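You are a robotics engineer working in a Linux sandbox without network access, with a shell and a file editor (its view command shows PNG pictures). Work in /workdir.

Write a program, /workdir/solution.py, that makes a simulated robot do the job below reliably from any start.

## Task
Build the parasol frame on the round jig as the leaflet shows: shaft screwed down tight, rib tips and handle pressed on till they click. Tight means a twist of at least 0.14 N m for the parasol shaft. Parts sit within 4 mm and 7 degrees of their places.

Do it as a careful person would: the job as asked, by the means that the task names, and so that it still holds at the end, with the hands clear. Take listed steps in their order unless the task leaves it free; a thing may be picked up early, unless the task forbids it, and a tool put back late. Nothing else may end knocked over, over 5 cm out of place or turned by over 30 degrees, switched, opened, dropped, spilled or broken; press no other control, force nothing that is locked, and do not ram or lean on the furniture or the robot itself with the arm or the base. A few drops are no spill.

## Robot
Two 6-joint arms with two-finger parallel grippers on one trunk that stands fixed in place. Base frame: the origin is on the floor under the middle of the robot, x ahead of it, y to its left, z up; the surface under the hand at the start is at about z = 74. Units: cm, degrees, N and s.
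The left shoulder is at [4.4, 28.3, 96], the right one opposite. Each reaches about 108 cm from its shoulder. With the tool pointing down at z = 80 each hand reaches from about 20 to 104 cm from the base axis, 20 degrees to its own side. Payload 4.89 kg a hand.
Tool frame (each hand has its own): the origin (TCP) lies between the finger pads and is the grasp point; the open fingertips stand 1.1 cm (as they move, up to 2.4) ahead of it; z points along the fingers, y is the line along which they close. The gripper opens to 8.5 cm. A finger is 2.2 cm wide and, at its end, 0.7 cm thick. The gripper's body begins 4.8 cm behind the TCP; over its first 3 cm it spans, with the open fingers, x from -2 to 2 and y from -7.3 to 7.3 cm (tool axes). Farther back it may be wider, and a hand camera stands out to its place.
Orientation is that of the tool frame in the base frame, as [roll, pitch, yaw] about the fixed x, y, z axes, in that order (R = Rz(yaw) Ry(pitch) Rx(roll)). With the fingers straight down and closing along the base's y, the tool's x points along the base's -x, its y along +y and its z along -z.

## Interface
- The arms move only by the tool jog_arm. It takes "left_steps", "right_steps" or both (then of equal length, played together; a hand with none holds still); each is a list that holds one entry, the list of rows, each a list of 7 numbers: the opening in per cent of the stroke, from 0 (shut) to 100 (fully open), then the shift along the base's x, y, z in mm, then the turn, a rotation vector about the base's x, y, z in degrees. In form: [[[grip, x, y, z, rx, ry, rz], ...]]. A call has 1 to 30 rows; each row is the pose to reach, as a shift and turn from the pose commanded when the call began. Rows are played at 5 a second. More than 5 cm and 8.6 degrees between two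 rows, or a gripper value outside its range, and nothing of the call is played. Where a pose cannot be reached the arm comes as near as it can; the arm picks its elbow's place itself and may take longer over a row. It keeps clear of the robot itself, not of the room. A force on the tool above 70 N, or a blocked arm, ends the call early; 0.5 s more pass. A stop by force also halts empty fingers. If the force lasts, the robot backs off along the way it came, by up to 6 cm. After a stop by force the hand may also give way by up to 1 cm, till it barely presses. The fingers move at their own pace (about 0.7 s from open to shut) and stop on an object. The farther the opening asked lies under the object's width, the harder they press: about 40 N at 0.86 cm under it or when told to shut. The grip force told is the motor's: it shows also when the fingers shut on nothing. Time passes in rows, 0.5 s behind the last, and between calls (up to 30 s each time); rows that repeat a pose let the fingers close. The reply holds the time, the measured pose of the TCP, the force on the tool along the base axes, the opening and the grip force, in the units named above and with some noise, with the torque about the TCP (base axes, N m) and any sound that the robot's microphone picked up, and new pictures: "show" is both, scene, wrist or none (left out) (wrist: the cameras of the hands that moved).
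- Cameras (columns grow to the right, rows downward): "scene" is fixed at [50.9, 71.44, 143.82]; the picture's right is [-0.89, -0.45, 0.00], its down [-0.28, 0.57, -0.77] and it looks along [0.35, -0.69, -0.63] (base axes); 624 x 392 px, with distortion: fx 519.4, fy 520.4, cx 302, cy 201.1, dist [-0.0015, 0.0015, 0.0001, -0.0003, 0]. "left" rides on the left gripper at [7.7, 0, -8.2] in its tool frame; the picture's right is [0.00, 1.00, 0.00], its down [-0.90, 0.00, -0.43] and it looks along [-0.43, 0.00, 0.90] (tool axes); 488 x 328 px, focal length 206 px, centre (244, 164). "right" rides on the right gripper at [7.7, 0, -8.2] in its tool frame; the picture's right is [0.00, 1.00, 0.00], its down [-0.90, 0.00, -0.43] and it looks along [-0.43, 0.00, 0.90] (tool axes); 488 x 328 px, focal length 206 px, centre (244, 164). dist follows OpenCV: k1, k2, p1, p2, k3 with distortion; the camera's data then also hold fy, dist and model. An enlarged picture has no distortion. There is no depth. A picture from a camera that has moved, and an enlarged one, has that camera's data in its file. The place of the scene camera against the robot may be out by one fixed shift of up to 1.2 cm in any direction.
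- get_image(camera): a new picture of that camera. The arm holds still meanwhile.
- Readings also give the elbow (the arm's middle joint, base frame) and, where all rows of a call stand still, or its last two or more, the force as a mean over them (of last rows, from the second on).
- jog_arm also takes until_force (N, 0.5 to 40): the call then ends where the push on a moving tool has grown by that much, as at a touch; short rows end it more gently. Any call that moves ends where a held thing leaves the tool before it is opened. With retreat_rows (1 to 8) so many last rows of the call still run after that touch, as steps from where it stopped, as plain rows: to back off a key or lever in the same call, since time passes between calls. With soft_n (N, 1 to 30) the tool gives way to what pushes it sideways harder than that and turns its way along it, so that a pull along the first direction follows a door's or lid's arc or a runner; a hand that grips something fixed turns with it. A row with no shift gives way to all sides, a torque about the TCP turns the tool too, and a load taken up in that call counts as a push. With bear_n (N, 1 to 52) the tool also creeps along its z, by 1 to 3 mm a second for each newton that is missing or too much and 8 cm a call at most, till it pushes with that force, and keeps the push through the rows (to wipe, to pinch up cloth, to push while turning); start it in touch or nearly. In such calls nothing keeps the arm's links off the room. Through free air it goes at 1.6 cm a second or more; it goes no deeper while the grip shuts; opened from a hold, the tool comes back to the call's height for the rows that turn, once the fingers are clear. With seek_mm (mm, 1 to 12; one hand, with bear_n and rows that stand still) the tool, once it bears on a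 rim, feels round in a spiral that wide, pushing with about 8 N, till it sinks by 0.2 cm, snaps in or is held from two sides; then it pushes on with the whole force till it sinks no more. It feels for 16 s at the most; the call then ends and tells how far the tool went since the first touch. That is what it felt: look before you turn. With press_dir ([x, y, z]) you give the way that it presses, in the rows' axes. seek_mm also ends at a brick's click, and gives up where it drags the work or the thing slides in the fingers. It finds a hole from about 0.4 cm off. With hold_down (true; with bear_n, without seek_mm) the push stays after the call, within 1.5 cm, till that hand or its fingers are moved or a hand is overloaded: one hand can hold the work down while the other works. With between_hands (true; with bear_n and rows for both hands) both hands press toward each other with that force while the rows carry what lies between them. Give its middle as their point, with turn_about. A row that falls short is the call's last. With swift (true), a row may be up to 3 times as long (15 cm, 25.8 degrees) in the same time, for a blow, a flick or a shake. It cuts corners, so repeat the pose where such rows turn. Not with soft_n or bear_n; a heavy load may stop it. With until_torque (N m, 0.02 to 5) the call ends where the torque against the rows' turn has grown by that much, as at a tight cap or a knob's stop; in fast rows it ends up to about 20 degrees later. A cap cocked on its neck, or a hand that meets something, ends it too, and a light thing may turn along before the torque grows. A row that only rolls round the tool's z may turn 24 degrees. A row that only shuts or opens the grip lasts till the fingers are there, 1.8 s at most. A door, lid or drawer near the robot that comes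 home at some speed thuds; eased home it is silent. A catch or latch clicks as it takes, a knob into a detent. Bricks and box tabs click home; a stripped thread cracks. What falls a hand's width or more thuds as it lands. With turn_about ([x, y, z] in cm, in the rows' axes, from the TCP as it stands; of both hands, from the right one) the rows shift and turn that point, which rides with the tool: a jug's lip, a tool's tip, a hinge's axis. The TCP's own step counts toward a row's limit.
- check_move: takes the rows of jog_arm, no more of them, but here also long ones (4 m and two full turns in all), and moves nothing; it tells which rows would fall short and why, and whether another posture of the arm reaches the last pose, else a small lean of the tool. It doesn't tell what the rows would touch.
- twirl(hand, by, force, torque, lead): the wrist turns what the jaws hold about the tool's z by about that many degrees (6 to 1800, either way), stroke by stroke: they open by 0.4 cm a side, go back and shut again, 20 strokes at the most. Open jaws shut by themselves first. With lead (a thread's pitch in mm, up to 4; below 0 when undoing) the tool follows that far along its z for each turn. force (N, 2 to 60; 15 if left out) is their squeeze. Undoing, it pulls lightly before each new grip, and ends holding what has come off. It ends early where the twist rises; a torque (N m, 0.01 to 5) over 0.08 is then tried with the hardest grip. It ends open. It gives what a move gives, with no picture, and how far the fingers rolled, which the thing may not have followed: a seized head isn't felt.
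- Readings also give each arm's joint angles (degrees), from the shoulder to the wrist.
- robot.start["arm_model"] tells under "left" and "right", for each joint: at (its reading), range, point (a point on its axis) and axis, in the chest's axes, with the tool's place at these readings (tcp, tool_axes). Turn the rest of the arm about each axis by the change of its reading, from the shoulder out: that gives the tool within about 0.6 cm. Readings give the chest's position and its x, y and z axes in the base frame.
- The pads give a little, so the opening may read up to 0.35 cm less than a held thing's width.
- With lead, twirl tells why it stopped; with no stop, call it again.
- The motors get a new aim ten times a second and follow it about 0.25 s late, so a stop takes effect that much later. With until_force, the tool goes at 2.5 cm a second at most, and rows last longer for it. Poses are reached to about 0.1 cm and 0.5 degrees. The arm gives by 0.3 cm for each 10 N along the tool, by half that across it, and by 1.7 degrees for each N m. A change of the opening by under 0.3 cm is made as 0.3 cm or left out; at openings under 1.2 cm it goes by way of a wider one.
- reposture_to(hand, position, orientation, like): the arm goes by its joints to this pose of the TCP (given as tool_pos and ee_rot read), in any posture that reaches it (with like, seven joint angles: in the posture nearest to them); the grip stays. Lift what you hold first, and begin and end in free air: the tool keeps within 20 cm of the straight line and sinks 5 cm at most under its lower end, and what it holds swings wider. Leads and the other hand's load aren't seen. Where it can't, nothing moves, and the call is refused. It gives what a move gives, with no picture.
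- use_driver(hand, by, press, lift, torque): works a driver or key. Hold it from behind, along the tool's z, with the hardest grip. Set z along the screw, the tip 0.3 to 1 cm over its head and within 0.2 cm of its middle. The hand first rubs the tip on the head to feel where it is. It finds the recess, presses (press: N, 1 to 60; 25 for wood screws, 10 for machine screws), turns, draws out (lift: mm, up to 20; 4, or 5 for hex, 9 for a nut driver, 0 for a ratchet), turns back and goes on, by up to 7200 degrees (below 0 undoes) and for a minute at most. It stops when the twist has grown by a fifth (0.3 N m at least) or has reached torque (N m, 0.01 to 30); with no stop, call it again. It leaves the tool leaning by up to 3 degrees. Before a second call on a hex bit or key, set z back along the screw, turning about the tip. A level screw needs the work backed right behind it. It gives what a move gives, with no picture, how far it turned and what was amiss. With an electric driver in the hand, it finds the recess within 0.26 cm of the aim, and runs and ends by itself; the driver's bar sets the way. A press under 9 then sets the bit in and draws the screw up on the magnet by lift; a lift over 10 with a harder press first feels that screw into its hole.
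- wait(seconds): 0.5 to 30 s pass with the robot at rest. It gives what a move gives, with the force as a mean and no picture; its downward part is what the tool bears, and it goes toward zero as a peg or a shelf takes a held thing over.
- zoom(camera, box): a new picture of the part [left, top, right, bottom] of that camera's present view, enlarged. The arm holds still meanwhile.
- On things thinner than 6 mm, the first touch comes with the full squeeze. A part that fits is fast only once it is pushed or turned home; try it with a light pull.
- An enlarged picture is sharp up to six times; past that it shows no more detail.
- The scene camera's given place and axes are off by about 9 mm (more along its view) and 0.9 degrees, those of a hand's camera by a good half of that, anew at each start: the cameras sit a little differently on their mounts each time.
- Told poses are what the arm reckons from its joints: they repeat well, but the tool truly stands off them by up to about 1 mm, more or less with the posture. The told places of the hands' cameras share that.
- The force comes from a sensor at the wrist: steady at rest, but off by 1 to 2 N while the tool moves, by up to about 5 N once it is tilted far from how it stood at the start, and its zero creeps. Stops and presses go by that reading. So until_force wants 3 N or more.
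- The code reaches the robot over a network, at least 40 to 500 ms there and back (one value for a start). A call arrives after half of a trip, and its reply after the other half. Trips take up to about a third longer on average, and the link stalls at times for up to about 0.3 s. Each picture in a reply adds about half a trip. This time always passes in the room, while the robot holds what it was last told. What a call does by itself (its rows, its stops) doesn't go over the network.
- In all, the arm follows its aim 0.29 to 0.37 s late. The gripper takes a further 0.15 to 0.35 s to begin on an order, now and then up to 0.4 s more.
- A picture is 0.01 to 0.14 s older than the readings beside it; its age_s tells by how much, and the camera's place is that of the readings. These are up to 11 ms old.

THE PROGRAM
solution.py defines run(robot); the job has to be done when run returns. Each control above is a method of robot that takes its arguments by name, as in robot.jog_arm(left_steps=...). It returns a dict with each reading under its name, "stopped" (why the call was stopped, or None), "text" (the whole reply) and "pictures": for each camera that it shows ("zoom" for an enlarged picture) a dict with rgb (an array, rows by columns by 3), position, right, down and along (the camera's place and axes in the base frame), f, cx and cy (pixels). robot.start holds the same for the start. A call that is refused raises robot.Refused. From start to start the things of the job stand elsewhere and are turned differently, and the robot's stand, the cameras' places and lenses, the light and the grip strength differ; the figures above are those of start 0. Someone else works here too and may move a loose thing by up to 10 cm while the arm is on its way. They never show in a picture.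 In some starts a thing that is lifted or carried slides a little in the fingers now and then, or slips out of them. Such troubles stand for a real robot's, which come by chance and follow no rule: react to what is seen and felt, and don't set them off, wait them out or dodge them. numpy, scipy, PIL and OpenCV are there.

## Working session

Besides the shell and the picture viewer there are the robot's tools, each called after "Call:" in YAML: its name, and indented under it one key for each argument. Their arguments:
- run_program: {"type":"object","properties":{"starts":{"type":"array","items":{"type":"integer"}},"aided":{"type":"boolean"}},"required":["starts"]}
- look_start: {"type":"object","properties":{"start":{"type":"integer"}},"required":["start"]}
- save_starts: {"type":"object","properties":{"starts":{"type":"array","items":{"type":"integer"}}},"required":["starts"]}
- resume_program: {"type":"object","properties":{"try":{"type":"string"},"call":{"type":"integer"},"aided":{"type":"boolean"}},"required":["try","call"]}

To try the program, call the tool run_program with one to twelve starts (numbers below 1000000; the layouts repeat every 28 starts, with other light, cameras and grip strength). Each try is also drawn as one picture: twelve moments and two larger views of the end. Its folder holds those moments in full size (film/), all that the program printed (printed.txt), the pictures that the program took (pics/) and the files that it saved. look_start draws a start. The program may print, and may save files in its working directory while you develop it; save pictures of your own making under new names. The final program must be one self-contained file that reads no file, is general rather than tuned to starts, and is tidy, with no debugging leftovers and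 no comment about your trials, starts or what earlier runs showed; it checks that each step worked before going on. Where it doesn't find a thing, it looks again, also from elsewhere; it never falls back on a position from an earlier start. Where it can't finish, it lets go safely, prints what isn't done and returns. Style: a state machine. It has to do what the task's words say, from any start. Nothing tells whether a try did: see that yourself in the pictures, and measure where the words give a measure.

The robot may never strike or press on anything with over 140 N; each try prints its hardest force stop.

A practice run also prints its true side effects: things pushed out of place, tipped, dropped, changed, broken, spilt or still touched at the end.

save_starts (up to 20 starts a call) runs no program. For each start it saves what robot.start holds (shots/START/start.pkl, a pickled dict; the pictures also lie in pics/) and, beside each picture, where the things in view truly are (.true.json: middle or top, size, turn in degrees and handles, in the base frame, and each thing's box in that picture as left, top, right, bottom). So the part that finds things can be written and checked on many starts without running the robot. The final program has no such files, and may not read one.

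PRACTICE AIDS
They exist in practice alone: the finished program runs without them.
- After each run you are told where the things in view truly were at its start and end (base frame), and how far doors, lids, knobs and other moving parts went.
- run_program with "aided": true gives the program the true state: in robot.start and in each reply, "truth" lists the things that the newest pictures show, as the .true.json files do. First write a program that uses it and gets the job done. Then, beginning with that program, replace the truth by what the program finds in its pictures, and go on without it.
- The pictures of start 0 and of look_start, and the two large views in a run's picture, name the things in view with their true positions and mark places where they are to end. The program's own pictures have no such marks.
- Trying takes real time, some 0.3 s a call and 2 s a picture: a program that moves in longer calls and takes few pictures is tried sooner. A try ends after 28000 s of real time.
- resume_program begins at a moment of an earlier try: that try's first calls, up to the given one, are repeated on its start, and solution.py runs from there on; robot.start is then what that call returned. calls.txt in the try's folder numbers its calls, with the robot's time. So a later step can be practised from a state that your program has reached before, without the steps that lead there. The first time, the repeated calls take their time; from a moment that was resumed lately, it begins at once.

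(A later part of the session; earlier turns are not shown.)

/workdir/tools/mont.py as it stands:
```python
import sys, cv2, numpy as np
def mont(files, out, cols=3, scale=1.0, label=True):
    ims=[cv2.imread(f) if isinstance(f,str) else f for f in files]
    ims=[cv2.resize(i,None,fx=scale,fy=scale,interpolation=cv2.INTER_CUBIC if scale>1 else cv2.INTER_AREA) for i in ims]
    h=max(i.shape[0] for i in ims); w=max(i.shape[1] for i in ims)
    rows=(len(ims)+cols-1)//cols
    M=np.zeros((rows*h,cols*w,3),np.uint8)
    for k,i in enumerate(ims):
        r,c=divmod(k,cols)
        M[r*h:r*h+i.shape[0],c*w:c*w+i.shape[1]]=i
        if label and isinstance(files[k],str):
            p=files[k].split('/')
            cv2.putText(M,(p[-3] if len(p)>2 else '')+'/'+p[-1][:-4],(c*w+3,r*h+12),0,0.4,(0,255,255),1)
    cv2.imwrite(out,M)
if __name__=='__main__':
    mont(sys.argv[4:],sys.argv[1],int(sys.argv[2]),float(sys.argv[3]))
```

```bash
cd /workdir && cat src/f_*.py src/g_*.py
```

```text
# ---------------------------------------------------------------- finding things on the table

GRID = 0.25
BERTHED = (0.3, 0.3, 0.06, 0.5, 0.5, 1)
RESTING = (1.0, 1.0, 0.06, 0.3, 0.3, 15)
ASKEW = (1.0, 1.0, 1.0, 15, 15, 15)


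def lattice(low, high, level, step):
    xs, ys = np.meshgrid(np.arange(low[0], high[0], step), np.arange(low[1], high[1], step), indexing="ij")
    return np.stack([xs, ys, np.full(xs.shape, float(level))], -1)


def fuse(material, views, points):
    """Mean likeness of points to a material; near and steep views count most."""
    total, weight = 0, 1e-12
    for view in views:
        values, rays = view.shows(material, points), origin(view.pose) - points
        trust = np.isfinite(values) * np.abs(rays[..., 2]) / (rays ** 2).sum(-1) ** 2
        total, weight = total + trust * np.nan_to_num(values), weight + trust
    return (total / weight).astype(np.float32)


def table_corners(views, level):
    """The near right and the far left corner of the green top."""
    points = lattice((10, -110), (160, 110), level, 0.5)
    mask = cv2.morphologyEx((fuse(green, views, points) > 0.5).astype(np.uint8), cv2.MORPH_OPEN, np.ones((5, 5)))
    count, labels, sizes, _ = cv2.connectedComponentsWithStats(mask)
    if count < 2:
        raise Trouble("the table is not in sight")
    top = np.isin(labels, 1 + np.flatnonzero(sizes[1:, 4] > 0.3 * sizes[1:, 4].max()))
    rows, columns = (np.flatnonzero(sums > 0.25 * sums.max()) for sums in (top.sum(1), top.sum(0)))
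    return points[rows[0], columns[0]], points[rows[-1], columns[-1]]


def stencil(pieces):
    """Weights that tell the footprint of convex pieces from a band round it."""
    half = int(max(np.abs(piece[:, :2]).max() for piece in pieces) / GRID) + 5
    inside = np.zeros((2 * half + 1,) * 2, np.uint8)
    for piece in pieces:
        cv2.fillConvexPoly(inside, cv2.convexHull(np.rint(half + piece[:, 1::-1] / GRID).astype(np.int32)), 1)
    band = cv2.dilate(inside, cv2.getStructuringElement(cv2.MORPH_ELLIPSE, (7, 7))) - inside
    return (inside / inside.sum() - band / band.sum()).astype(np.float32)


def match(kind, pose, slack, views, around, drift=0.06):
    """The guess that fits the views best near a pose. A rib tip looks much the same either way round, so both are tried."""
    guesses = [Guess(kind, about(apply(pose, kind.middle), turn(Z, angle)) @ pose, slack, around=around)
               for angle in ((0, 180) if kind is TIP else (0,))]
    for guess in guesses if views else []:
        refine([guess], views, np.clip(0.12 * kind.radius, 0.6, 3), drift)
    return max(guesses, key=lambda guess: guess.rating)


class Search:
    """Looks for things in a set of views. Each find is added to `things`, which are not found twice."""

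    def __init__(self, views, table, things, drift=0.06):
        self.views, self.things, self.drift = views, things, drift
        self.table = lattice(*table, table[0][2], GRID)
        self.maps = {}

    def floor(self):
        """The table's points, raised to the tops of the holders on it."""
        points = self.table.copy()
        for top in (thing.solids[0] for thing in self.things if not thing.kind.stations):
            points[gaps([top], self.table + 0.3 * Z, 0) < 0, 2] = origin(top.pose)[2] + top.half[2]
        return points

    def chart(self, kind, material, floor, height):
        """Likeness to a material at a height over the floor, without what known things account for."""
        points = floor + height * Z
        if not kind.stations:
            return fuse(material, self.views, points) * (floor[..., 2] == self.table[..., 2])
        if (material, height) not in self.maps:
            self.maps[material, height] = fuse(material, self.views, points)
        alike = [solid for thing in self.things if material in thing.kind.shapes for solid in thing.solids]
        return self.maps[material, height] * (gaps(alike, points, 0.3) > 0)

    def sightings(self, kind, most=8):
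        """Distinct resting poses whose footprints stand out in the charts, the likeliest first."""
        floor, rated = self.floor(), []
        for leaning in kind.leanings:
            rests = kind.rests(leaning, min(ROUND, np.degrees(0.45 / min(kind.radius, 8))))
            charts = {material: self.chart(kind, material, floor, min(apply(rests[0], np.vstack(pieces))[:, 2].mean(), 2.5))
                      for material, pieces in kind.shapes.items()}
            for rest in rests:
                score = sum(cv2.filter2D(charts[material], -1, stencil([apply(rest, piece) for piece in pieces]))
                            for material, pieces in kind.shapes.items())
                rated.append((score.max(), frame(floor.reshape(-1, 3)[score.argmax()]) @ rest))
        poses = []
        for score, pose in sorted(rated, key=lambda pair: -pair[0]):
            differences = (difference(pose @ frame(kind.middle), other @ frame(kind.middle)) for other in poses)
            if score > 0.15 and len(poses) < most and all(norm(a) > 1.2 or norm(b) > 25 for a, b in differences):
                poses.append(pose)
        return poses

    def berths(self, kind):
        """Poses in the holders' berths that no known thing takes up."""
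        poses = [thing.pose @ berth for thing in self.things for berth in thing.kind.berths.get(kind, [])]
        return [pose for pose in poses if all(norm(origin(pose) - origin(thing.pose)) > 1 for thing in self.things)]

    def test(self, kind, pose, slack):
        """Refines a pose in the views that show it largest."""
        middle = apply(pose, kind.middle)
        views = [view for view in self.views if np.isfinite(view.shows(green, apply(pose, kind.points))).mean() > 0.4]
        views.sort(key=lambda view: view.grain(middle))
        coarsest = max([kind.radius / 60] + [1.5 * view.grain(middle) for view in views[:2]])
        views = [view for view in views if view.grain(middle) < coarsest][:4 + int(kind.radius / 4)]
        return match(kind, pose, slack, views, [solid for thing in self.things for solid in thing.solids], self.drift)

    def has_room(self, guess):
        """Whether a guess lies on the table and outside of the known things."""
        centres = carried(guess.kind, guess.pose)[:, :3]
        on_table = (centres[:, 0] < self.table[-1, -1, 0] - 1) & (centres[:, 1] > self.table[0, 0, 1] + 1)
        return (on_table & (gaps(guess.around, centres, 0) > 0)).mean() > 0.85

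    def find(self, kind):
        """The best supported thing of a kind, in a berth or else anywhere, or None."""
        guesses = [guess for pose in self.berths(kind) if (guess := self.test(kind, pose, BERTHED)).rating > 0.4]
        if not guesses:
            guesses = [guess for pose in self.sightings(kind)
                       if (guess := self.test(kind, pose, RESTING)).rating > 0.52 and self.has_room(guess)]
        if not guesses:
            return None
        self.things.append(Thing(kind, max(guesses, key=lambda guess: guess.rating).pose))
        return self.things[-1]
# ---------------------------------------------------------------- moving the arms

TRAVEL_MARGIN = 2.2
ARM_MARGIN = 3.0
VIEW_DIRECTIONS = (turn(Z, np.arange(0, 360, 15)) @ turn(Y, 180 - np.array([6, 20, 33, 46, 58, 70, 82]))[:, None]).reshape(-1, 4, 4)
VIEW_ROLLS = turn(Z, np.arange(0, 360, 30))


class Arm:
    """One arm with its gripper; `load` is the thing it holds and `hold` that thing's pose in the tool frame."""

    def __init__(self, cell, side):
        self.cell, self.side, self.sign = cell, side, 1 if side == "right" else -1
        self.opening = min(self.width, STROKE)
        self.load = self.hold = self.station = None
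        self.home = shift(48, -27 * self.sign, 106) @ DOWN
        self.lens = Lens()
        self.first_view = View(cell.readings["pictures"][side], self.lens, self.solids)
        self.camera = inv(self.pose) @ self.first_view.told

    def reading(self, name):
        return np.array(self.cell.readings[f"{self.side}_{name}"], float)

    @property
    def pose(self):
        return frame(self.reading("tool_pos"), Rotation.from_euler("xyz", self.reading("ee_rot"), True).as_matrix())

    @property
    def joints(self):
        return np.delete(self.reading("joint angles"), 2)

    @property
    def width(self):
        return float(self.reading("gripper_width"))

    @property
    def force(self):
        return self.reading("wrist_force")

    @property
    def gripping(self):
        return self.width > self.opening + 0.1 and self.reading("grip_force") > 5

    @property
    def other(self):
        return self.cell.left if self is self.cell.right else self.cell.right

    @property
    def solids(self):
        return moved(self.pose, hand_solids(self.width)) + [capsule(*link) for link in forward(self.sign, self.joints)[1]]

    def clearance(self, joints, solids, width, cargo=None):
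        """Smallest distance of arm, hand and cargo (balls in the tool frame) from the solids, for each posture."""
        pose, links = forward(self.sign, joints)
        hand = hand_balls(round(width, 1))
        hand = hand if cargo is None else np.vstack([hand, cargo])
        centres = [apply(pose, hand[:, :3])] + [np.linspace(a, b, 7, axis=-2) for a, b, _ in links]
        radii = np.concatenate([hand[:, 3]] + [np.full(7, radius + 1) for *_, radius in links])
        return gaps(solids, np.concatenate(centres, -2), radii).min(-1)

    def room(self, joints, solids):
        if self.load is None:
            return self.clearance(joints, solids, self.opening)
        return self.clearance(joints, solids, self.width, carried(self.load.kind, self.hold))

    def jog(self, poses, start=None, **options):
        """Plays poses as rows; returns why the call stopped early, or None."""
        offsets, turns = difference(np.asarray(poses), self.pose if start is None else start)
        rows = np.column_stack([np.full(len(offsets), 100 * self.opening / STROKE), 10 * offsets, turns])
        return self.cell.call("jog_arm", **{f"{self.side}_steps": [rows.tolist()]}, **options)["stopped"]

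    def grip(self, opening):
        self.opening = float(np.clip(opening, 0, STROKE))
        self.jog([self.pose] * 3)

    def line(self, target, step=1.5, rest=2, **options):
        """Goes straight to a pose at `step` cm a row, and stays there for `rest` rows."""
        start = self.pose
        offset, rotation = difference(target, start)
        count = int(np.clip(np.ceil(max(norm(offset) / step, norm(rotation) / 6)), 1, 30 - rest))
        shares = np.minimum(np.arange(1, count + rest + 1) / count, 1)
        return self.jog([about(origin(start), twist(share * np.r_[offset, rotation])) @ start for share in shares],
                        **options)

    def settle(self, target):
        """Takes out what is left of the distance to a pose in free air."""
        for _ in range(3):
            offset, rotation = difference(target, self.pose)
            if norm(offset) < 0.08 and norm(rotation) < 0.5:
                return
            self.line(target)

    def play(self, poses):
        """Goes through any number of poses, a row for each, and comes to rest at the last."""
        poses = [self.pose, *poses, poses[-1], poses[-1]]
        for first in range(1, len(poses), 30):
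            stopped = self.jog(poses[first:first + 30], poses[first - 1])
            if stopped:
                raise Trouble(f"the {self.side} arm stopped on its way: {stopped}")

    def sweep(self, goal):
        """Turns the joints evenly to a posture, easing in and out."""
        path = np.linspace(self.joints, goal, 120)
        poses = forward(self.sign, path)[0]
        offsets, turns = difference(poses[1:], poses[:-1])
        effort = np.maximum.reduce([norm(offsets, axis=1) / 4.2, norm(turns, axis=1) / 7.5,
                                    np.abs(np.diff(path, axis=0)).max(1) / 9 + 1e-6])
        effort = np.r_[0, np.cumsum(effort)]
        speeds = np.r_[0.4, np.ones(int(np.ceil(effort[-1]))), 0.6, 0.25]
        shares = np.interp(np.cumsum(speeds) / speeds.sum() * effort[-1], effort, np.linspace(0, 1, 120))
        self.play(forward(self.sign, path[0] + np.outer(shares, goal - path[0]))[0])

    def route(self, goal):
        """Postures that lead to the goal clear of everything known, by a roadmap that is checked lazily."""
        solids = self.cell.obstacles(self)
        nodes = np.array([self.joints, goal])
        room = self.room(nodes, solids)
        if room[1] < -0.3:
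            return None

        def passable(i, j):
            length = np.abs(nodes[j] - nodes[i]) @ JOINT_LEVER
            shares = np.linspace(0, 1, int(length / 2.5) + 5)
            path = nodes[i] + np.outer(shares, nodes[j] - nodes[i])
            need = np.minimum(room[i] + 0.04 * length * shares, room[j] + 0.04 * length * shares[::-1])
            return (self.room(path, solids) > np.minimum(need - 0.15, TRAVEL_MARGIN)).all()

        if passable(0, 1):
            return [goal]
        ends = forward(self.sign, nodes)[0]
        raised = [frame(up * Z + back * unit(shoulder(self.sign) - origin(end))) @ end
                  for end in ends for up in (0, 5, 11, 18, 26) for back in (0, 6, 14, 26) if up or back]
        detours = inverse(self.sign, np.array(raised + [end @ shift(z=-back) for end in ends for back in (5, 12)]))
        detours = np.vstack([detours[np.isfinite(detours[:, 0])], inverse(self.sign, self.home)])
        random = np.random.default_rng(0)
        a, b = random.choice(detours, (2, 80))
        detours = np.vstack([detours, a + (b - a) * random.random(a.shape)])
        spare = self.room(detours, solids)
        nodes, room = np.vstack([nodes, detours[spare > TRAVEL_MARGIN]]), np.r_[room, spare[spare > TRAVEL_MARGIN]]
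        costs = norm((nodes[:, None] - nodes) * JOINT_LEVER, axis=-1) + 12
        checked = set()
        for _ in range(400):
            before = dijkstra(costs, indices=0, return_predecessors=True)[1]
            if before[1] < 0:
                break
            way = [1]
            while way[0] != 0:
                way.insert(0, before[way[0]])
            for i, j in zip(way, way[1:]):
                if (i, j) not in checked and not passable(i, j):
                    costs[i, j] = costs[j, i] = 0
                    break
                checked.add((i, j))
            else:
                return nodes[way[1:]]
        return None

    def follow(self, way):
        for posture in way:
            if np.abs(posture - self.joints).max() > 0.5:
                self.sweep(posture)

    def travel(self, target):
        goal = inverse(self.sign, target)
        way = self.route(goal) if np.isfinite(goal[0]) else None
        if way is None:
            raise Trouble(f"the {self.side} arm has no free way to {origin(target).round()}")
        self.follow(way)

    def park(self):
        self.travel(self.home)

    def picture(self, points=None):
        """A new view from where the hand is, enlarged to show just the points if any are given."""
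        if points is None:
            return View(self.cell.call("get_image", camera=self.side)["pictures"][self.side], self.lens, self.solids + self.other.solids)
        first = self.first_view
        size = np.array(first.raw.shape[1::-1])
        pixels = np.clip(first.pixels(apply(first.told @ inv(self.pose @ self.camera), points)), 0, size)
        half = size / 2 * np.clip(((np.ptp(pixels, axis=0) * 1.2 + 24) / size).max(), 1 / 6, 1)
        middle = np.clip((pixels.min(0) + pixels.max(0)) / 2, half, size - half)
        box = np.rint([*(middle - half), *(middle + half)]).astype(int).tolist()
        picture = self.cell.call("zoom", camera=self.side, box=box)["pictures"]["zoom"]
        return View(picture, self.lens, self.solids + self.other.solids)

    def face(self, target, distances, wish, aim=(-14, 0, 0)):
        """Brings the camera to where it faces a point; `wish` gives the cost of camera poses [place, roll].

        The camera is turned by `aim` from there, so that the point shows clear of the fingers.
        """
        places = np.concatenate([frame(target) @ VIEW_DIRECTIONS @ shift(z=-distance) for distance in distances])
        cameras = places[:, None] @ VIEW_ROLLS @ twist(np.r_[0.0, 0, 0, aim])
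        tools = cameras @ inv(self.camera)
        joints = inverse(self.sign, tools)
        costs = wish(cameras) + strain(joints) / 3 + np.nan_to_num(norm((joints - self.joints) * JOINT_LEVER, axis=-1)) / 90
        order = np.argsort(costs, axis=None)[:min(np.isfinite(costs).sum(), 2400)]
        solids, failures = self.cell.obstacles(self), 0
        for batch in np.array_split(order, 40):
            clear = batch[self.room(joints.reshape(-1, 6)[batch], solids) > TRAVEL_MARGIN] if len(batch) else []
            if len(clear) and failures < 3:
                way = self.route(joints.reshape(-1, 6)[clear[0]])
                if way is not None:
                    return self.follow(way)
                failures += 1
        raise Trouble(f"the {self.side} camera finds no place to look from")

    def watch(self, points, solids, avoid):
        """An enlarged view of points from where the solids hide few of them, and not along the directions to avoid."""
        def wish(cameras):
            rays = origin(cameras[:, :1]) - points.mean(0)
            covered = hidden(solids, origin(cameras[:, :1]), points + 0.3 * unit(rays)).mean(1, keepdims=True)
            return 7 * covered + 2.5 * ((unit(rays) @ np.transpose(avoid)) ** 2).sum(-1) + norm(rays, axis=-1) / 25

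        self.face(points.mean(0), (22, 29, 38, 50), wish)
        return self.picture(points)


class Cell:
    """The robot with its latest readings, and what is known of the things round it."""

    def __init__(self, robot):
        self.robot, self.readings = robot, dict(robot.start)
        self.left, self.right = self.arms = Arm(self, "left"), Arm(self, "right")
        self.table, self.furniture, self.things = None, [], []
        self.clicks = 0

    def call(self, control, **arguments):
        reply = getattr(self.robot, control)(**arguments)
        self.readings.update(reply)
        self.clicks += any(sound in str(reply.get("heard")) for sound in ("snap", "click"))
        for arm in self.arms:
            if arm.load:
                arm.load.pose = arm.pose @ arm.hold
        return reply

    def scenery(self, *without):
        return self.furniture + [solid for thing in self.things if thing not in without for solid in thing.solids]

    def obstacles(self, arm, *without):
        return self.scenery(arm.load, *without) + grown(arm.other.solids, ARM_MARGIN)
```

```bash
cd /workdir && cat src/h_*.py src/i_*.py
```

```text
# ---------------------------------------------------------------- getting to know the workplace

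TABLE_HEIGHT = 74.0
TALLEST_THING = 27.0
CALIBRATION_AIMS = [(-18, 0, 0), (-14, 28, 0), (-14, -28, 0), (-20, 0, 0), (-5, 30, 0), (-5, -30, 0), (-18, 0, 0)]
INVENTORY = {LEAFLET: 1, RACK: 1, STAND: 1, TRAY: 1, CROWN: 1, HANDLE: 1, RUNNER: 1, SHAFT: 1, KEEPER: 1, TIP: 6, RIB: 6}


def novelty(cameras, views):
    """How far camera poses are from the most alike of the views, in cm and degrees."""
    return np.min([norm(origin(cameras) - origin(view.pose), axis=-1) + angle_between(cameras[..., :3, 2], view.pose[:3, 2])
                   + 0.3 * angle_between(cameras[..., :3, 0], view.pose[:3, 0]) for view in views] or [0], axis=0)


def furnish(cell, views, level):
    """Takes the table's place from the views. It stands in a corner, with a door frame before it in the right wall."""
    (front, right, _), (back, _, _) = cell.table = table_corners(views, level)
    cell.furniture = [block((0, 200), (-200, 200), (0, level)), block((back, 200), (-200, 200), (0, 250)),
                      block((0, 200), (-200, right), (0, 250)), block((0, front - 6), (-200, right + 3), (0, 250))]


def unexplored(cell):
    """A stand-in for whatever may be on the table."""
    near, far = cell.table
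    return Thing(Kind("unknown", [block(*zip(near, far + TALLEST_THING * Z))], {}), frame())


def orient(cell):
    """Finds the table and the jig, and calibrates both hand cameras on the jig."""
    overview = [arm.first_view for arm in cell.arms]
    for arm in cell.arms:
        arm.opening = 1.5
        arm.travel(shift(68, -20 * arm.sign, 114) @ DOWN)
        overview.append(arm.picture())
        arm.lens.balance(overview[-1].raw)
    furnish(cell, overview, TABLE_HEIGHT)
    jig = Search(overview, cell.table, [], drift=0.6).find(JIG)
    if jig is None:
        raise Trouble("the jig is not in sight")
    cell.things, guesses = [unexplored(cell)], []
    for arm in cell.arms:
        arm.other.park()
        views = []
        for aim in CALIBRATION_AIMS:
            arm.face(jig.middle, (38, 44, 52), lambda cameras: (lean(cameras) / 40) ** 2 - novelty(cameras, views) / 20, aim)
            views.append(arm.picture(apply(jig.pose, JIG.points)))
        guesses.append(Guess(JIG, jig.pose, (2, 2, 0.3, 0, 0, 5)))
        for reach in (1.2, 0.3):
            refine(guesses[-1:], views, reach, lens=arm.lens)
        if guesses[-1].support < 0.6:
            raise Trouble(f"the {arm.side} camera's pictures of the jig do not agree")
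    offset, rotation = difference(guesses[1].pose, guesses[0].pose)
    jig.pose = about(jig.middle, twist(np.r_[offset, rotation] / 2)) @ guesses[0].pose
    return jig


def survey(cell, jig, fixed, earlier):
    """Looks over the whole table, from other places than in the earlier views, and finds the loose things anew."""
    known = [thing for thing in cell.things if thing.kind in INVENTORY]
    (_, right, level), (_, left, _) = cell.table
    views = []
    for y in np.linspace(left - 22, right + 16, 9):
        arm, patch = cell.left if y > jig.middle[1] else cell.right, shift(jig.middle[0], y, level)
        arm.other.park()
        arm.face(origin(patch), (36, 42, 48),
                 lambda cameras: ((lean(cameras) - 28) / 13) ** 2 + cameras[..., 2, 3] / 20
                 - novelty(cameras, earlier + views) / 30)
        views += [arm.picture(), arm.picture(apply(patch, ring(13, 0)))]
    furnish(cell, views, origin(jig.pose)[2])
    search = Search(views, cell.table, [jig] + fixed)
    for kind, count in INVENTORY.items():
        for _ in range(count - sum(thing.kind is kind for thing in fixed)):
            if not search.find(kind):
                search.things += [thing for thing in known if thing.kind is kind and not kind.stations]
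                break
    cell.things = search.things
    return views
# ---------------------------------------------------------------- choosing grips and stopovers

PAD_POINTS = [(0, 1.1, 0), (0, 0.7, 0.3), (0, 0.33, 0.8), (0.55, 0.5, 1.2), (-0.55, 0.5, 1.2), (0.35, 0.24, 1.5),
              (-0.35, 0.24, 1.5), (0.6, 0.16, 2.0), (-0.6, 0.16, 2.0), (0.85, 0.22, 3.0), (-0.85, 0.22, 3.0)]
PLAY = 0.9
LIFT = 3.5
APPROACH = 4.2
HANDLING_COST = 2.5


class Grasp(NamedTuple):
    """The tool's pose in the part's frame."""
    pose: np.ndarray
    station: Station
    cost: float


class Place(NamedTuple):
    """Where a part can stay and the way it leaves from there; `owner` is the part that lies there, or the seat."""
    pose: np.ndarray
    way_out: np.ndarray = LIFT * Z
    owner: object = None
    cost: float = 0.0


class Leg(NamedTuple):
    """One arm takes a part from `start` to `end`, the places' poses being spun to suit the grasp."""
    arm: Arm
    grasp: Grasp
    start: Place
    end: Place


def grasp_pose(station, tilt, aside=0.0, depth=1.2):
    """The station lies `aside` from the pads' middle line and `depth` behind their ends."""
    return station.pose @ turn(Y, tilt) @ DOWN @ shift(-aside, 0, depth - fingertip(station.width))


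@lru_cache(maxsize=None)
def grasps(kind):
    """All grasps in which only the pads touch the part."""
    found = []
    for station in kind.stations:
        hand = balls(hand_solids(station.width)[4:])
        for tilt, (aside, depth, cost) in itertools.product(station.tilts, PAD_POINTS):
            pose = grasp_pose(station, tilt, aside, depth)
            if gaps(kind.solids, apply(pose, hand[:, :3]), hand[:, 3]).min() > 0.4:
                found.append(Grasp(pose, station, station.cost + cost))
    return found


def stopovers(cell, kind, count=10):
    """Places on the bare table, well apart, where a part can be set down and taken anew."""
    near, far = cell.table
    spots = lattice(near + [6, 14, 0], far - [22, 14, 0], near[2], 2.0).reshape(-1, 3)
    loads = [arm.load for arm in cell.arms]
    room = gaps([solid for thing in cell.things if thing not in loads for solid in thing.solids], spots + 0.5 * Z, 0, cap=8)
    costs = np.where(room > kind.radius + 2.5, (8 - room) / 5 + norm(spots - (near + far) / 2, axis=1) / 40, np.inf)
    places = []
    while count and np.isfinite(costs.min()):
        spot, count = spots[costs.argmin()], count - 1
        places += [Place(frame(spot) @ rest, cost=costs.min()) for rest in kind.rests(kind.leanings[0], ROUND)]
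        places += [Place(frame(spot) @ rest, cost=costs.min() + 0.5) for leaning in kind.leanings[1:] if 80 < abs(leaning) < 100
                   for rest in kind.rests(leaning, 2 * ROUND)]
        costs[norm(spots - spot, axis=1) < 9] = np.inf
    return places


class Planner:
    """Finds the cheapest chain of grasps and places that brings a part to a goal.

    Each way for an arm to hold the part at a place links that place with that arm's grasp. The links that matter
    are checked for clearance till the cheapest chain has none left unchecked.
    """

    def __init__(self, cell, kind, starts, between, goals):
        self.cell, self.places, self.grasps = cell, starts + between + goals, grasps(kind)
        self.holder = next((arm for arm in cell.arms if arm.load), None)
        if self.holder:
            self.grasps = self.grasps + [Grasp(inv(self.holder.hold), self.holder.station, 0.0)]
        index = np.arange(len(self.places))
        self.at_start, self.at_goal = (np.where(mask, 0, np.inf) for mask in (index < len(starts), index >= len(index) - len(goals)))
        self.in_hand = np.full(2 * len(self.grasps), np.inf)
        if self.holder:
            self.in_hand[cell.arms.index(self.holder) - 2] = 0
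        self.poses = np.array([place.pose for place in self.places])[:, None] @ kind.spins
        self.link()

    def link(self):
        """Lists the links whose hand is above the table and within reach."""
        poses = np.array([grasp.pose for grasp in self.grasps])
        widths = np.array([grasp.station.width for grasp in self.grasps])[:, None, None]
        x, y, z, height = np.einsum("psi,gij->jgps", self.poses[..., 2, :], poses, optimize=True)
        lowest = height + np.minimum(z * fingertip(widths) - 1.1 * np.abs(x) - (widths / 2 + 1) * np.abs(y), -9 * z - 4)
        grasp, place, spin = np.tile(np.nonzero((lowest > self.cell.table[0][2] - 0.05) & (z < 0.4)), 2)
        side = np.repeat([0, 1], len(grasp) // 2)
        tools = self.poses[place, spin] @ poses[grasp]
        costs = np.concatenate([strain(inverse(arm.sign, tools[side == i])) for i, arm in enumerate(self.cell.arms)])
        costs += HANDLING_COST + (lean(tools) / 50) ** 2 + 2 * np.abs(tools[:, 2, 1])
        costs += np.array([g.cost for g in self.grasps])[grasp] / 2 + np.array([p.cost for p in self.places])[place] / 2
        hand = 2 * grasp + side
        keep = np.isfinite(costs)
        self.hand, self.place, self.spin, self.tools, self.costs = (a[keep] for a in (hand, place, spin, tools, costs))

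    def spread(self, at_place, in_hand):
        """Cheapest costs from those given to every place and every arm's grasp."""
        at_place, in_hand = at_place.copy(), in_hand.copy()
        for _ in range(4):
            np.minimum.at(in_hand, self.hand, at_place[self.place] + self.costs)
            np.minimum.at(at_place, self.place, in_hand[self.hand] + self.costs)
        return at_place, in_hand

    def check(self, links):
        """Adds the cost of coming and going to links; infinite where there is no room for it."""
        groups = {}
        for link in links:
            owner = self.places[self.place[link]].owner
            key = self.hand[link] % 2, self.grasps[self.hand[link] // 2].station.width, owner if isinstance(owner, Thing) else None
            groups.setdefault(key, []).append(link)
        for (side, width, part), group in groups.items():
            arm, tools = self.cell.arms[side], self.tools[group]
            ways = np.array([self.places[place].way_out for place in self.place[group]])
            joints = inverse(arm.sign, np.stack([tools, tools @ shift(z=-APPROACH / 3), tools @ shift(z=-APPROACH),
                                                 frame(ways / 2) @ tools, frame(ways) @ tools]))
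            smooth = np.ptp(joints, axis=0).max(1) < 50
            room = np.full(len(group), -1.0)
            if smooth.any():
                solids = self.cell.scenery(part, self.holder and self.holder.load)
                room[smooth] = arm.clearance(joints[:, smooth], solids, width + PLAY).min(0)
            extra = np.maximum(1.2 - 2 * room, 0) + np.nan_to_num(strain(joints).max(0)) - strain(joints[0])
            self.costs[group] += np.where(room > 0, extra, np.inf)

    def first_leg(self):
        checked, batch = np.zeros(len(self.costs), bool), 60
        while True:
            to_place, to_hand = self.spread(self.at_start, self.in_hand)
            from_place, from_hand = self.spread(self.at_goal, np.full(len(self.in_hand), np.inf))
            through = self.costs + np.minimum(to_place[self.place] + from_hand[self.hand], to_hand[self.hand] + from_place[self.place])
            if not np.isfinite(through).any():
                return None
            unchecked = np.flatnonzero(~checked & np.isfinite(through))
            if not (through[unchecked] < through.min() + 1e-6).any():
                break
            unchecked = unchecked[np.argsort(through[unchecked])]
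            at_ends = np.isfinite(np.minimum(self.at_start, self.at_goal))[self.place[unchecked]]
            links = np.union1d(unchecked[:batch], unchecked[at_ends][:batch])
            self.check(links)
            checked[links], batch = True, batch * 3 // 2
        self.total = through.min()
        take = None if self.holder else np.argmin(self.at_start[self.place] + self.costs + from_hand[self.hand])
        hand = self.in_hand.argmin() if self.holder else self.hand[take]
        give = np.argmin(np.where(self.hand == hand, self.costs + from_place[self.place], np.inf))
        return Leg(self.cell.arms[hand % 2], self.grasps[hand // 2], None if self.holder else self.spun(take), self.spun(give))

    def spun(self, link):
        return self.places[self.place[link]]._replace(pose=self.poses[self.place[link], self.spin[link]])
```

```bash
cd /workdir && cat src/j_*.py src/k_*.py; cat dev/log.py dev/off.py dev/s1.py tools/mk.sh tools/e
```

```text
# ---------------------------------------------------------------- handling parts

TOUCH = 4.0
THREAD_LEAD = 0.11
SEATED_TWIST = 0.08
NEEDED_TWIST = 0.14
AIMED_TWIST = 0.26


@dataclass(eq=False)
class Seat:
    """Where a part belongs: at `offset` in the frame of the part in the `base` seat.

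    It meets the base `entry` before it is home, and a light push brings it to within `short` of home.
    A part that clicks is then pushed with `push` at the most.
    """
    kind: Kind
    base: object = None
    offset: np.ndarray = None
    entry: float = 0.0
    short: float = 0.0
    push: float = 0.0
    part: Thing = None

    @property
    def pose(self):
        return self.base.part.pose @ self.offset

    @property
    def axis(self):
        return self.pose[:3, 2]

    @property
    def place(self):
        return Place(self.pose, (self.entry + 0.7) * self.axis, self)

    def height(self, pose):
        return (origin(pose) - origin(self.pose)) @ self.axis


def close_up(thing, centre, radius):
    """Some points of a thing, drawn in to within `radius` of a centre."""
    offsets = apply(thing.pose, thing.kind.points[::max(len(thing.kind.points) // 25, 1)]) - centre
    return centre + unit(offsets) * np.minimum(norm(offsets, axis=1, keepdims=True), radius)


def reach_in(arm, target):
    if arm.line(target, step=0.45, until_force=2 * TOUCH):
        raise Trouble(f"the {arm.side} hand met something before it was in place")
    arm.settle(target)


def take(arm, part, grasp, target):
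    """Grips a part with the tool at `target`. Close above a surface, the fingers go down to it first."""
    width = grasp.station.width
    pads = balls(moved(target, hand_solids(width)[:2]))
    gap = gaps(arm.cell.scenery(part), pads[:, :3] - 0.45 * Z, pads[:, 3]).min() + 0.45
    if gap < 0.42:
        reach_in(arm, shift(z=0.45 - gap) @ target)
        arm.line(shift(z=-0.4 - gap) @ target, step=0.07, until_force=TOUCH)
        growth = fingertip(width) - fingertip(width + PLAY)
        if growth > 0.05:
            arm.line(arm.pose @ shift(z=-growth))
    else:
        reach_in(arm, target)
    arm.grip(width - grasp.station.squeeze)
    if not (arm.gripping and -0.5 < arm.width - width < 0.25):
        found = arm.width
        arm.grip(width + PLAY)
        raise Trouble(f"the fingers closed to {found:.2f} cm on the {part.kind.name}, which is {width} cm wide")
    offset, rotation = difference(inv(arm.pose) @ target, frame())
    arm.load, arm.station = part, grasp.station
    arm.hold = frame(offset * [1, 0, 1]) @ turn(Y, rotation[1]) @ inv(grasp.pose)


def check_hold(arm):
    if not arm.gripping:
        raise Trouble(f"the {arm.load.kind.name} has left the fingers")


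def draw_out(arm, way):
    stopped = arm.line(frame(way) @ arm.pose, step=0.5, until_force=5 * TOUCH)
    check_hold(arm)
    if stopped:
        raise Trouble(f"the {arm.load.kind.name} does not come free")


def let_go(arm):
    """Opens the fingers and draws them back."""
    arm.load = None
    arm.grip(max(arm.width, arm.station.width) + PLAY)
    arm.line(arm.pose @ shift(z=-APPROACH), step=0.9)


def feel_in(arm, seat, target):
    """Leads the held part into its seat, for which the tool is at `target`; tells whether it went in."""
    for height in sorted({max(seat.entry - 1.5, 0), 0.8 * (seat.entry > 4), 0}, reverse=True):
        if arm.line(frame((height - 0.3) * seat.axis) @ target, step=0.12, until_force=TOUCH + 1):
            break
    check_hold(arm)
    return seat.height(arm.load.pose) < seat.short + 0.35


def press_home(arm, seat):
    """Pushes the held part on, a little at a time, till it has clicked and bears on its seat; tells whether it has."""
    start, rest, clicks = arm.pose, arm.force, arm.cell.clicks
    push = depth = 0.0
    while push < (3 * TOUCH if arm.cell.clicks > clicks else seat.push) and depth < seat.short + 0.9:
        if arm.line(frame(-(depth + 0.15) * seat.axis) @ start):
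            break
        push, depth = (arm.force - rest) @ seat.axis, (origin(start) - origin(arm.pose)) @ seat.axis
    for _ in range(3):
        if (push := (arm.force - rest) @ seat.axis) > TOUCH:
            arm.line(frame(0.018 * push * seat.axis) @ arm.pose)
    return arm.cell.clicks > clicks


def find_stroke(cell, shaft, station, span):
    """The arm and the tool poses with which a station of the shaft is turned farthest clockwise, up to `span`."""
    angles, best = np.arange(360, -360, -6), (-np.inf, None, None)
    for arm, tilt in itertools.product(cell.arms, range(-70, 71, 10)):
        grasp = grasp_pose(station, tilt)
        body = balls(moved(grasp, hand_solids(station.width)[4:]))
        if gaps(SHAFT.solids, body[:, :3], body[:, 3]).min() < 0.7:
            continue
        tools = shaft.pose @ turn(Z, angles) @ grasp
        joints = inverse(arm.sign, np.stack([tools, tools @ shift(z=-APPROACH)]))
        costs = strain(joints).max(0)
        good = costs < 5
        if good.any():
            good[good] = arm.clearance(joints[:, good], cell.scenery(shaft), station.width + 2 * PLAY).min(0) > 0.3
        good[1:] &= np.abs(np.diff(joints[0], axis=0)).max(1) < 14
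        for first in np.flatnonzero(good):
            count = np.argmin(np.r_[good[first:first + span // 6 + 1], False])
            merit = 50 * count / span - costs[first:first + count].mean() - abs(tilt) / 60
            if count > 5 and merit > best[0]:
                best = merit, arm, tools[first:first + count]
    if best[1] is None:
        raise Trouble("no hand has room to turn the shaft")
    _, arm, tools = best
    arm.other.park()
    arm.opening, arm.station = station.width + 2 * PLAY, station
    arm.travel(tools[0] @ shift(z=-APPROACH))
    reach_in(arm, tools[0])
    return arm, tools


def twist_felt(arm, shaft):
    """The torque on the tool about the shaft's axis, in N m."""
    return (arm.reading("moment") + np.cross(origin(arm.pose) - origin(shaft.pose), arm.force) / 100) @ shaft.pose[:3, 2]


def run_down(cell, shaft):
    """Screws the shaft down by its rod, which slips in the fingers before the thread can come to harm."""
    arm, tools = find_stroke(cell, shaft, SHAFT.stations[-1], 200)
    turns = (len(tools) - 1) / 60
    for _ in range(int(9 / turns)):
        arm.grip(0)
        arm.play(frame(np.outer(np.linspace(0, -THREAD_LEAD * turns, len(tools)), Z)) @ tools)
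        loaded = twist_felt(arm, shaft)
        arm.grip(arm.station.width + 2 * PLAY)
        if loaded - twist_felt(arm, shaft) > SEATED_TWIST:
            return let_go(arm)
        arm.play(tools[::-1])
    raise Trouble("the shaft turns without seating")


def tighten(cell, shaft):
    """Turns the shaft on by its nut, in small steps; returns the twist that it took."""
    arm, tools = find_stroke(cell, shaft, Station(shift(z=2.8), 2.0), 60)
    felt = 0.0
    for _ in range(8):
        rest = twist_felt(arm, shaft)
        arm.grip(0)
        for angle in np.arange(3, 6 * len(tools) - 5, 3):
            arm.line(about(origin(shaft.pose), turn(shaft.pose[:3, 2], -angle)) @ tools[0])
            if twist_felt(arm, shaft) - rest > AIMED_TWIST:
                break
        loaded = twist_felt(arm, shaft)
        arm.grip(arm.station.width + 2 * PLAY)
        felt = loaded - twist_felt(arm, shaft)
        if felt > (NEEDED_TWIST + AIMED_TWIST) / 2:
            break
        arm.play(tools[angle // 6::-1])
    let_go(arm)
    return felt
# ---------------------------------------------------------------- the job

SETBACKS_PER_PART = 8


class State(Enum):
    ORIENT = auto()
    SURVEY = auto()
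    PLAN = auto()
    PICK = auto()
    SET_DOWN = auto()
    INSERT = auto()
    PRESS = auto()
    CHECK = auto()
    SCREW = auto()
    RECOVER = auto()
    FINISH = auto()


class Job:
    """The state machine: each state is a method that does one step and returns the next state."""

    def __init__(self, robot):
        self.cell = Cell(robot)
        self.jig = Seat(JIG)
        self.crown = Seat(CROWN, self.jig, FORKS[0] @ shift(z=1.6), 1.8)
        self.ribs = [Seat(RIB, self.jig, fork @ shift(RIB_PIN[0], 0, RIB_PIN[1]), 1.2) for fork in FORKS]
        self.shaft = Seat(SHAFT, self.crown, shift(z=4.3), 1.3, short=0.45)
        self.steps = [[self.crown], self.ribs, [Seat(KEEPER, self.crown, shift(z=3.4), 2.2)], [self.shaft],
                      [Seat(RUNNER, self.shaft, shift(z=4), 11)],
                      [Seat(HANDLE, self.shaft, shift(z=12.6), 2.4, short=0.3, push=60)],
                      [Seat(TIP, rib, RIB_END, SPIGOT, short=0.4, push=35) for rib in self.ribs]]
        self.tight, self.setbacks = False, 0
        self.views, self.leg, self.part = [], None, None

    def run(self):
        state = State.ORIENT
        while state is not State.FINISH:
            try:
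                state = getattr(self, state.name.lower())()
            except (Trouble, self.cell.robot.Refused) as trouble:
                print(f"{state.name}: {trouble}")
                self.setbacks += 1
                state = State.RECOVER if self.setbacks < SETBACKS_PER_PART else State.FINISH
        self.finish()

    @property
    def fitted(self):
        return [seat.part for step in self.steps for seat in step if seat.part]

    @property
    def empty_seats(self):
        """The empty seats of the first unfinished step, the farthest first."""
        seats = next((empty for step in self.steps if (empty := [seat for seat in step if not seat.part])), [])
        return sorted(seats, key=lambda seat: -apply(seat.pose, seat.kind.middle)[0])

    @property
    def holder(self):
        return next((arm for arm in self.cell.arms if arm.load), None)

    def orient(self):
        self.jig.part = orient(self.cell)
        return State.SURVEY

    def survey(self):
        self.views = survey(self.cell, self.jig.part, self.fitted, self.views)
        return State.PLAN

    def plan(self):
        """Chooses the next part, and the arm and grasp for its next leg."""
        if self.shaft.part and not self.tight:
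            return State.SCREW
        if not self.empty_seats:
            return State.FINISH
        seat, *others = self.empty_seats
        loose = [thing for thing in self.cell.things if thing.kind is seat.kind and thing not in self.fitted]
        if not loose:
            raise Trouble(f"no loose {seat.kind.name} is in sight")
        starts = [] if self.holder else [Place(part.pose, owner=part) for part in loose]
        between = [other.place for other in others] if seat.kind is RIB else stopovers(self.cell, seat.kind)
        self.leg = Planner(self.cell, seat.kind, starts, between, [seat.place]).first_leg()
        if self.leg is None:
            raise Trouble(f"no grasp brings the {seat.kind.name} to its place")
        return self.delivery() if self.holder else State.PICK

    def delivery(self):
        return State.INSERT if self.leg.end.owner else State.SET_DOWN

    def pick(self):
        """Looks at the part once more from close by, takes it and lifts it."""
        arm, grasp, start, _ = self.leg
        self.part = part = start.owner
        arm.other.park()
        arm.opening = grasp.station.width + PLAY
        arm.travel(start.pose @ grasp.pose @ shift(z=-APPROACH))
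        view = arm.picture(close_up(part, apply(start.pose, origin(grasp.station.pose)), 7))
        guess = match(part.kind, start.pose, RESTING, [view], self.cell.scenery(part), drift=0)
        if guess.support < 0.5:
            raise Trouble(f"the {part.kind.name} is not where it was seen")
        part.pose = guess.pose
        offset, rotation = difference(guess.pose @ grasp.pose, start.pose @ grasp.pose)
        if norm(offset) > 0.5 or norm(rotation) > 8:
            self.setbacks += 0.25
            return State.PLAN if self.setbacks < SETBACKS_PER_PART else State.FINISH
        take(arm, part, grasp, guess.pose @ grasp.pose)
        draw_out(arm, start.way_out)
        return self.delivery()

    def set_down(self):
        """Puts the held part on the table, once the spot is seen to be bare."""
        arm, _, _, end = self.leg
        arm.other.park()
        arm.travel(frame(end.way_out) @ end.pose @ inv(arm.hold))
        check_hold(arm)
        target = end.pose @ inv(arm.hold)
        if not arm.line(shift(z=0.6) @ target, step=0.45, until_force=TOUCH + 1):
            arm.line(shift(z=-0.6) @ target, step=0.08, until_force=TOUCH)
        check_hold(arm)
        self.part.pose[2, 3] = end.pose[2, 3]
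        let_go(arm)
        return State.PLAN

    def align(self, arm, seat):
        """Measures, with both hand cameras, how the part sits in the fingers and how the things that take it stand."""
        part, cell = arm.load, self.cell
        marks = list({mark.part for mark in (self.jig, self.crown, seat.base) if mark.part})
        points = close_up(part, origin(part.pose), 9 if part.kind is RIB else 4)
        points = np.vstack([points, points - 1.5 * seat.axis, points - 3.5 * seat.axis * (part.kind is not RIB)])
        own = arm.picture(points)
        other = arm.other.watch(points, cell.scenery(part, *marks) + arm.solids,
                                [unit(points.mean(0) - origin(own.pose)), 0.8 * seat.axis])
        held = Guess(part.kind, part.pose, (0.4, 0.1, 0.4, 0.7, 6, 0.7), arm.pose @ shift(z=1.5), cell.scenery(part))
        guesses = [Guess(mark.kind, mark.pose, mark.kind.wobble, mark.pose, cell.scenery(mark)) for mark in marks]
        refine([held] + guesses, [own, other], 0.5, drift=0.1)
        if held.support < 0.5:
            raise Trouble(f"the {part.kind.name} is not seen in the fingers as it was taken")
        arm.hold = inv(arm.pose) @ held.pose
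        for mark, guess in zip(marks, guesses):
            if mark.kind is not JIG and guess.support > 0.4:
                mark.pose = guess.pose

    def insert(self):
        """Brings the part before its seat and leads it in, trying a little aside if it catches."""
        arm, _, _, end = self.leg
        seat = end.owner
        spin = min(seat.kind.spins, key=lambda spin: norm(difference(seat.pose @ spin, end.pose)[1]))
        arm.other.park()
        arm.travel(frame(end.way_out) @ end.pose @ inv(arm.hold))
        for attempt in range(7):
            check_hold(arm)
            if attempt % 3 == 0:
                self.align(arm, seat)
            aside = origin(turn(Z, 137.5 * attempt) @ shift(0.08 * np.sqrt(attempt)))
            target = seat.pose @ frame(aside) @ spin @ inv(arm.hold)
            arm.settle(frame(end.way_out) @ target)
            if feel_in(arm, seat, target):
                return State.PRESS if seat.push else State.CHECK
            draw_out(arm, end.way_out - seat.height(self.part.pose) * seat.axis)
        raise Trouble(f"the {seat.kind.name} does not go in")

    def press(self):
        if not press_home(self.leg.arm, self.leg.end.owner):
            raise Trouble(f"the {self.part.kind.name} has not clicked")
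        return State.CHECK

    def check(self):
        """Lets go, and sees with both cameras that the part stays in its seat."""
        arm, seat, part = self.leg.arm, self.leg.end.owner, self.part
        let_go(arm)
        points = close_up(part, origin(part.pose), 15)
        guess = Guess(part.kind, part.pose, (0.3, 0.3, 0.3, 1.5, 1.5, 1.5), around=self.cell.scenery(part))
        refine([guess], [each.picture(points) for each in self.cell.arms], 0.5, drift=0.08)
        if (guess.support < 0.45 or not -0.35 < seat.height(guess.pose) < 0.35 + seat.short * (not seat.push)
                or angle_between(guess.pose[:3, 2], seat.axis) > 7):
            raise Trouble(f"the {part.kind.name} is not seen in its place")
        part.pose = seat.pose @ turn(Z, heading((inv(seat.pose) @ guess.pose)[:3, 0]))
        seat.part, self.setbacks = part, 0
        return State.PLAN

    def screw(self):
        run_down(self.cell, self.shaft.part)
        felt = tighten(self.cell, self.shaft.part)
        if felt < NEEDED_TWIST + 0.03:
            raise Trouble(f"the shaft took a twist of only {felt:.2f} N m")
        self.tight = True
        return State.PLAN

    def recover(self):
        """Gets the hands free. A part that is still held is planned for anew, any other is looked for."""
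        for arm in self.cell.arms:
            if not arm.gripping:
                arm.load, arm.opening = None, max(arm.width, 1.5)
        if self.holder:
            return State.PLAN
        return State.SURVEY if self.jig.part else State.ORIENT

    def finish(self):
        for arm in self.cell.arms:
            try:
                arm.park()
            except (Trouble, self.cell.robot.Refused) as trouble:
                print(trouble)
        missing = [seat.kind.name for step in self.steps for seat in step if not seat.part]
        missing += [] if self.tight else ["tightening the shaft"]
        print("Not done: " + ", ".join(missing) if missing else "The parasol frame is built.")


def run(robot):
    Job(robot).run()
import pickle,time,traceback
np.set_printoptions(precision=2,suppress=True,linewidth=200)
LOG=[]; TAG=['']; TRUTH={}; EXTRA={}
def six(M): return np.r_[origin(M),rotation_vector(M[:3,:3])]
_call=Cell.call
def call(self,control,**a):
    r=_call(self,control,**a)
    if r.get('pictures') and control in('zoom','get_image'):
        p=list(r['pictures'].values())[0]; arm=getattr(self,a['camera'])
        LOG.append(dict(p,tag=TAG[0],side=a['camera'],read={k:v for k,v in self.readings.items() if k not in('pictures','text','arm_model')},
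                        lens=(arm.lens.mount,arm.lens.scale,arm.lens.gain),things=[(t.kind.name,t.pose.copy()) for t in self.things]))
    return r
Cell.call=call
def dump(robot):
    pickle.dump(dict(log=LOG,start=robot.start,**EXTRA),open('log.pkl','wb'))
import glob,pickle,sys,time,json
for f in sorted(glob.glob('/workdir/src/*.py')): exec(compile(open(f).read(),f,'exec'))
sys.path.insert(0,'/workdir/tools')
from mont import mont
np.set_printoptions(precision=2,suppress=True,linewidth=200)
KINDS={k.name:k for k in (JIG,*INVENTORY)}
def load(run):
    D=pickle.load(open(glob.glob(f'/workdir/runs/{run}/log.pkl')[-1],'rb')); V=[]
    for l in D['log']:
        class Rb: start=dict(D['start'],**l['read'])
        c=Cell(Rb); v=View(l,Lens(*l['lens']),c.left.solids+c.right.solids); v.tag=l['tag']; v.side=l['side']; v.read=l['read']; v.cell=c
        v.things=[Thing(KINDS[n],p) for n,p in l['things'] if n in KINDS]; V.append(v)
    return D,V
def show(v,gs=(),s=1,reach=.2,label=''):
    im=cv2.resize((255*np.clip(v.rgb[...,::-1]/230,0,1)**.8).astype('u1'),None,fx=s,fy=s,interpolation=cv2.INTER_CUBIC)
    for g in gs:
        if isinstance(g,Thing): g=Guess(g.kind,g.pose,RESTING,around=[x for t in gs if t is not g for x in moved(t.pose,t.kind.solids)])
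        P,F,O,_=g.edges(v,np.zeros(3),reach)
        for p,f,o in zip(P,F,O):
            cv2.circle(im,tuple(np.round((v.pixels(p)+.5)*s-.5).astype(int).tolist()),1 if s>1 else 0,(0,255,255) if o==o else (255,0,255),-1)
            if o==o and s>1: cv2.circle(im,tuple(np.round((v.pixels(p+o*f)+.5)*s-.5).astype(int).tolist()),0,(255,255,0))
    if v.pose[2,1]>0: im=im[::-1,::-1].copy()
    cv2.putText(im,label,(3,14),0,.5*s,(255,255,255),s)
    return im
def six(M): return np.r_[origin(M),rotation_vector(M[:3,:3])]
def truths(n):
    T={}
    for f in glob.glob(f'/workdir/shots/{n%28}/pics/*.true.json'):
        for t in json.load(open(f))['things']: T[t['name'],tuple(t['centre'])]=t
    return list(T.values())
def run(robot):
    try:
        c=Cell(robot); TAG[0]='orient'; t=time.process_time()
        jig=orient(c); print('jig',six(jig.pose),c.readings['t'],round(time.process_time()-t))
        for a in c.arms: print(six(a.lens.mount),round(a.lens.scale,4),a.lens.gain)
        TAG[0]='survey'; t=time.process_time()
        survey(c,jig,[],[]); print(c.table,c.readings['t'],round(time.process_time()-t))
    finally: dump(robot)
#!/bin/bash
# usage: mk.sh files...  -> solution.py
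cd /workdir; rm -f solution.py; for f in "$@"; do cat $f >> solution.py; echo -e "\n" >> solution.py; done; python3 -m py_compile solution.py && echo built
#!/bin/bash
(echo "import sys; sys.path.insert(0,'/workdir/tools'); from ed import sub"; cat) | python3 -
```

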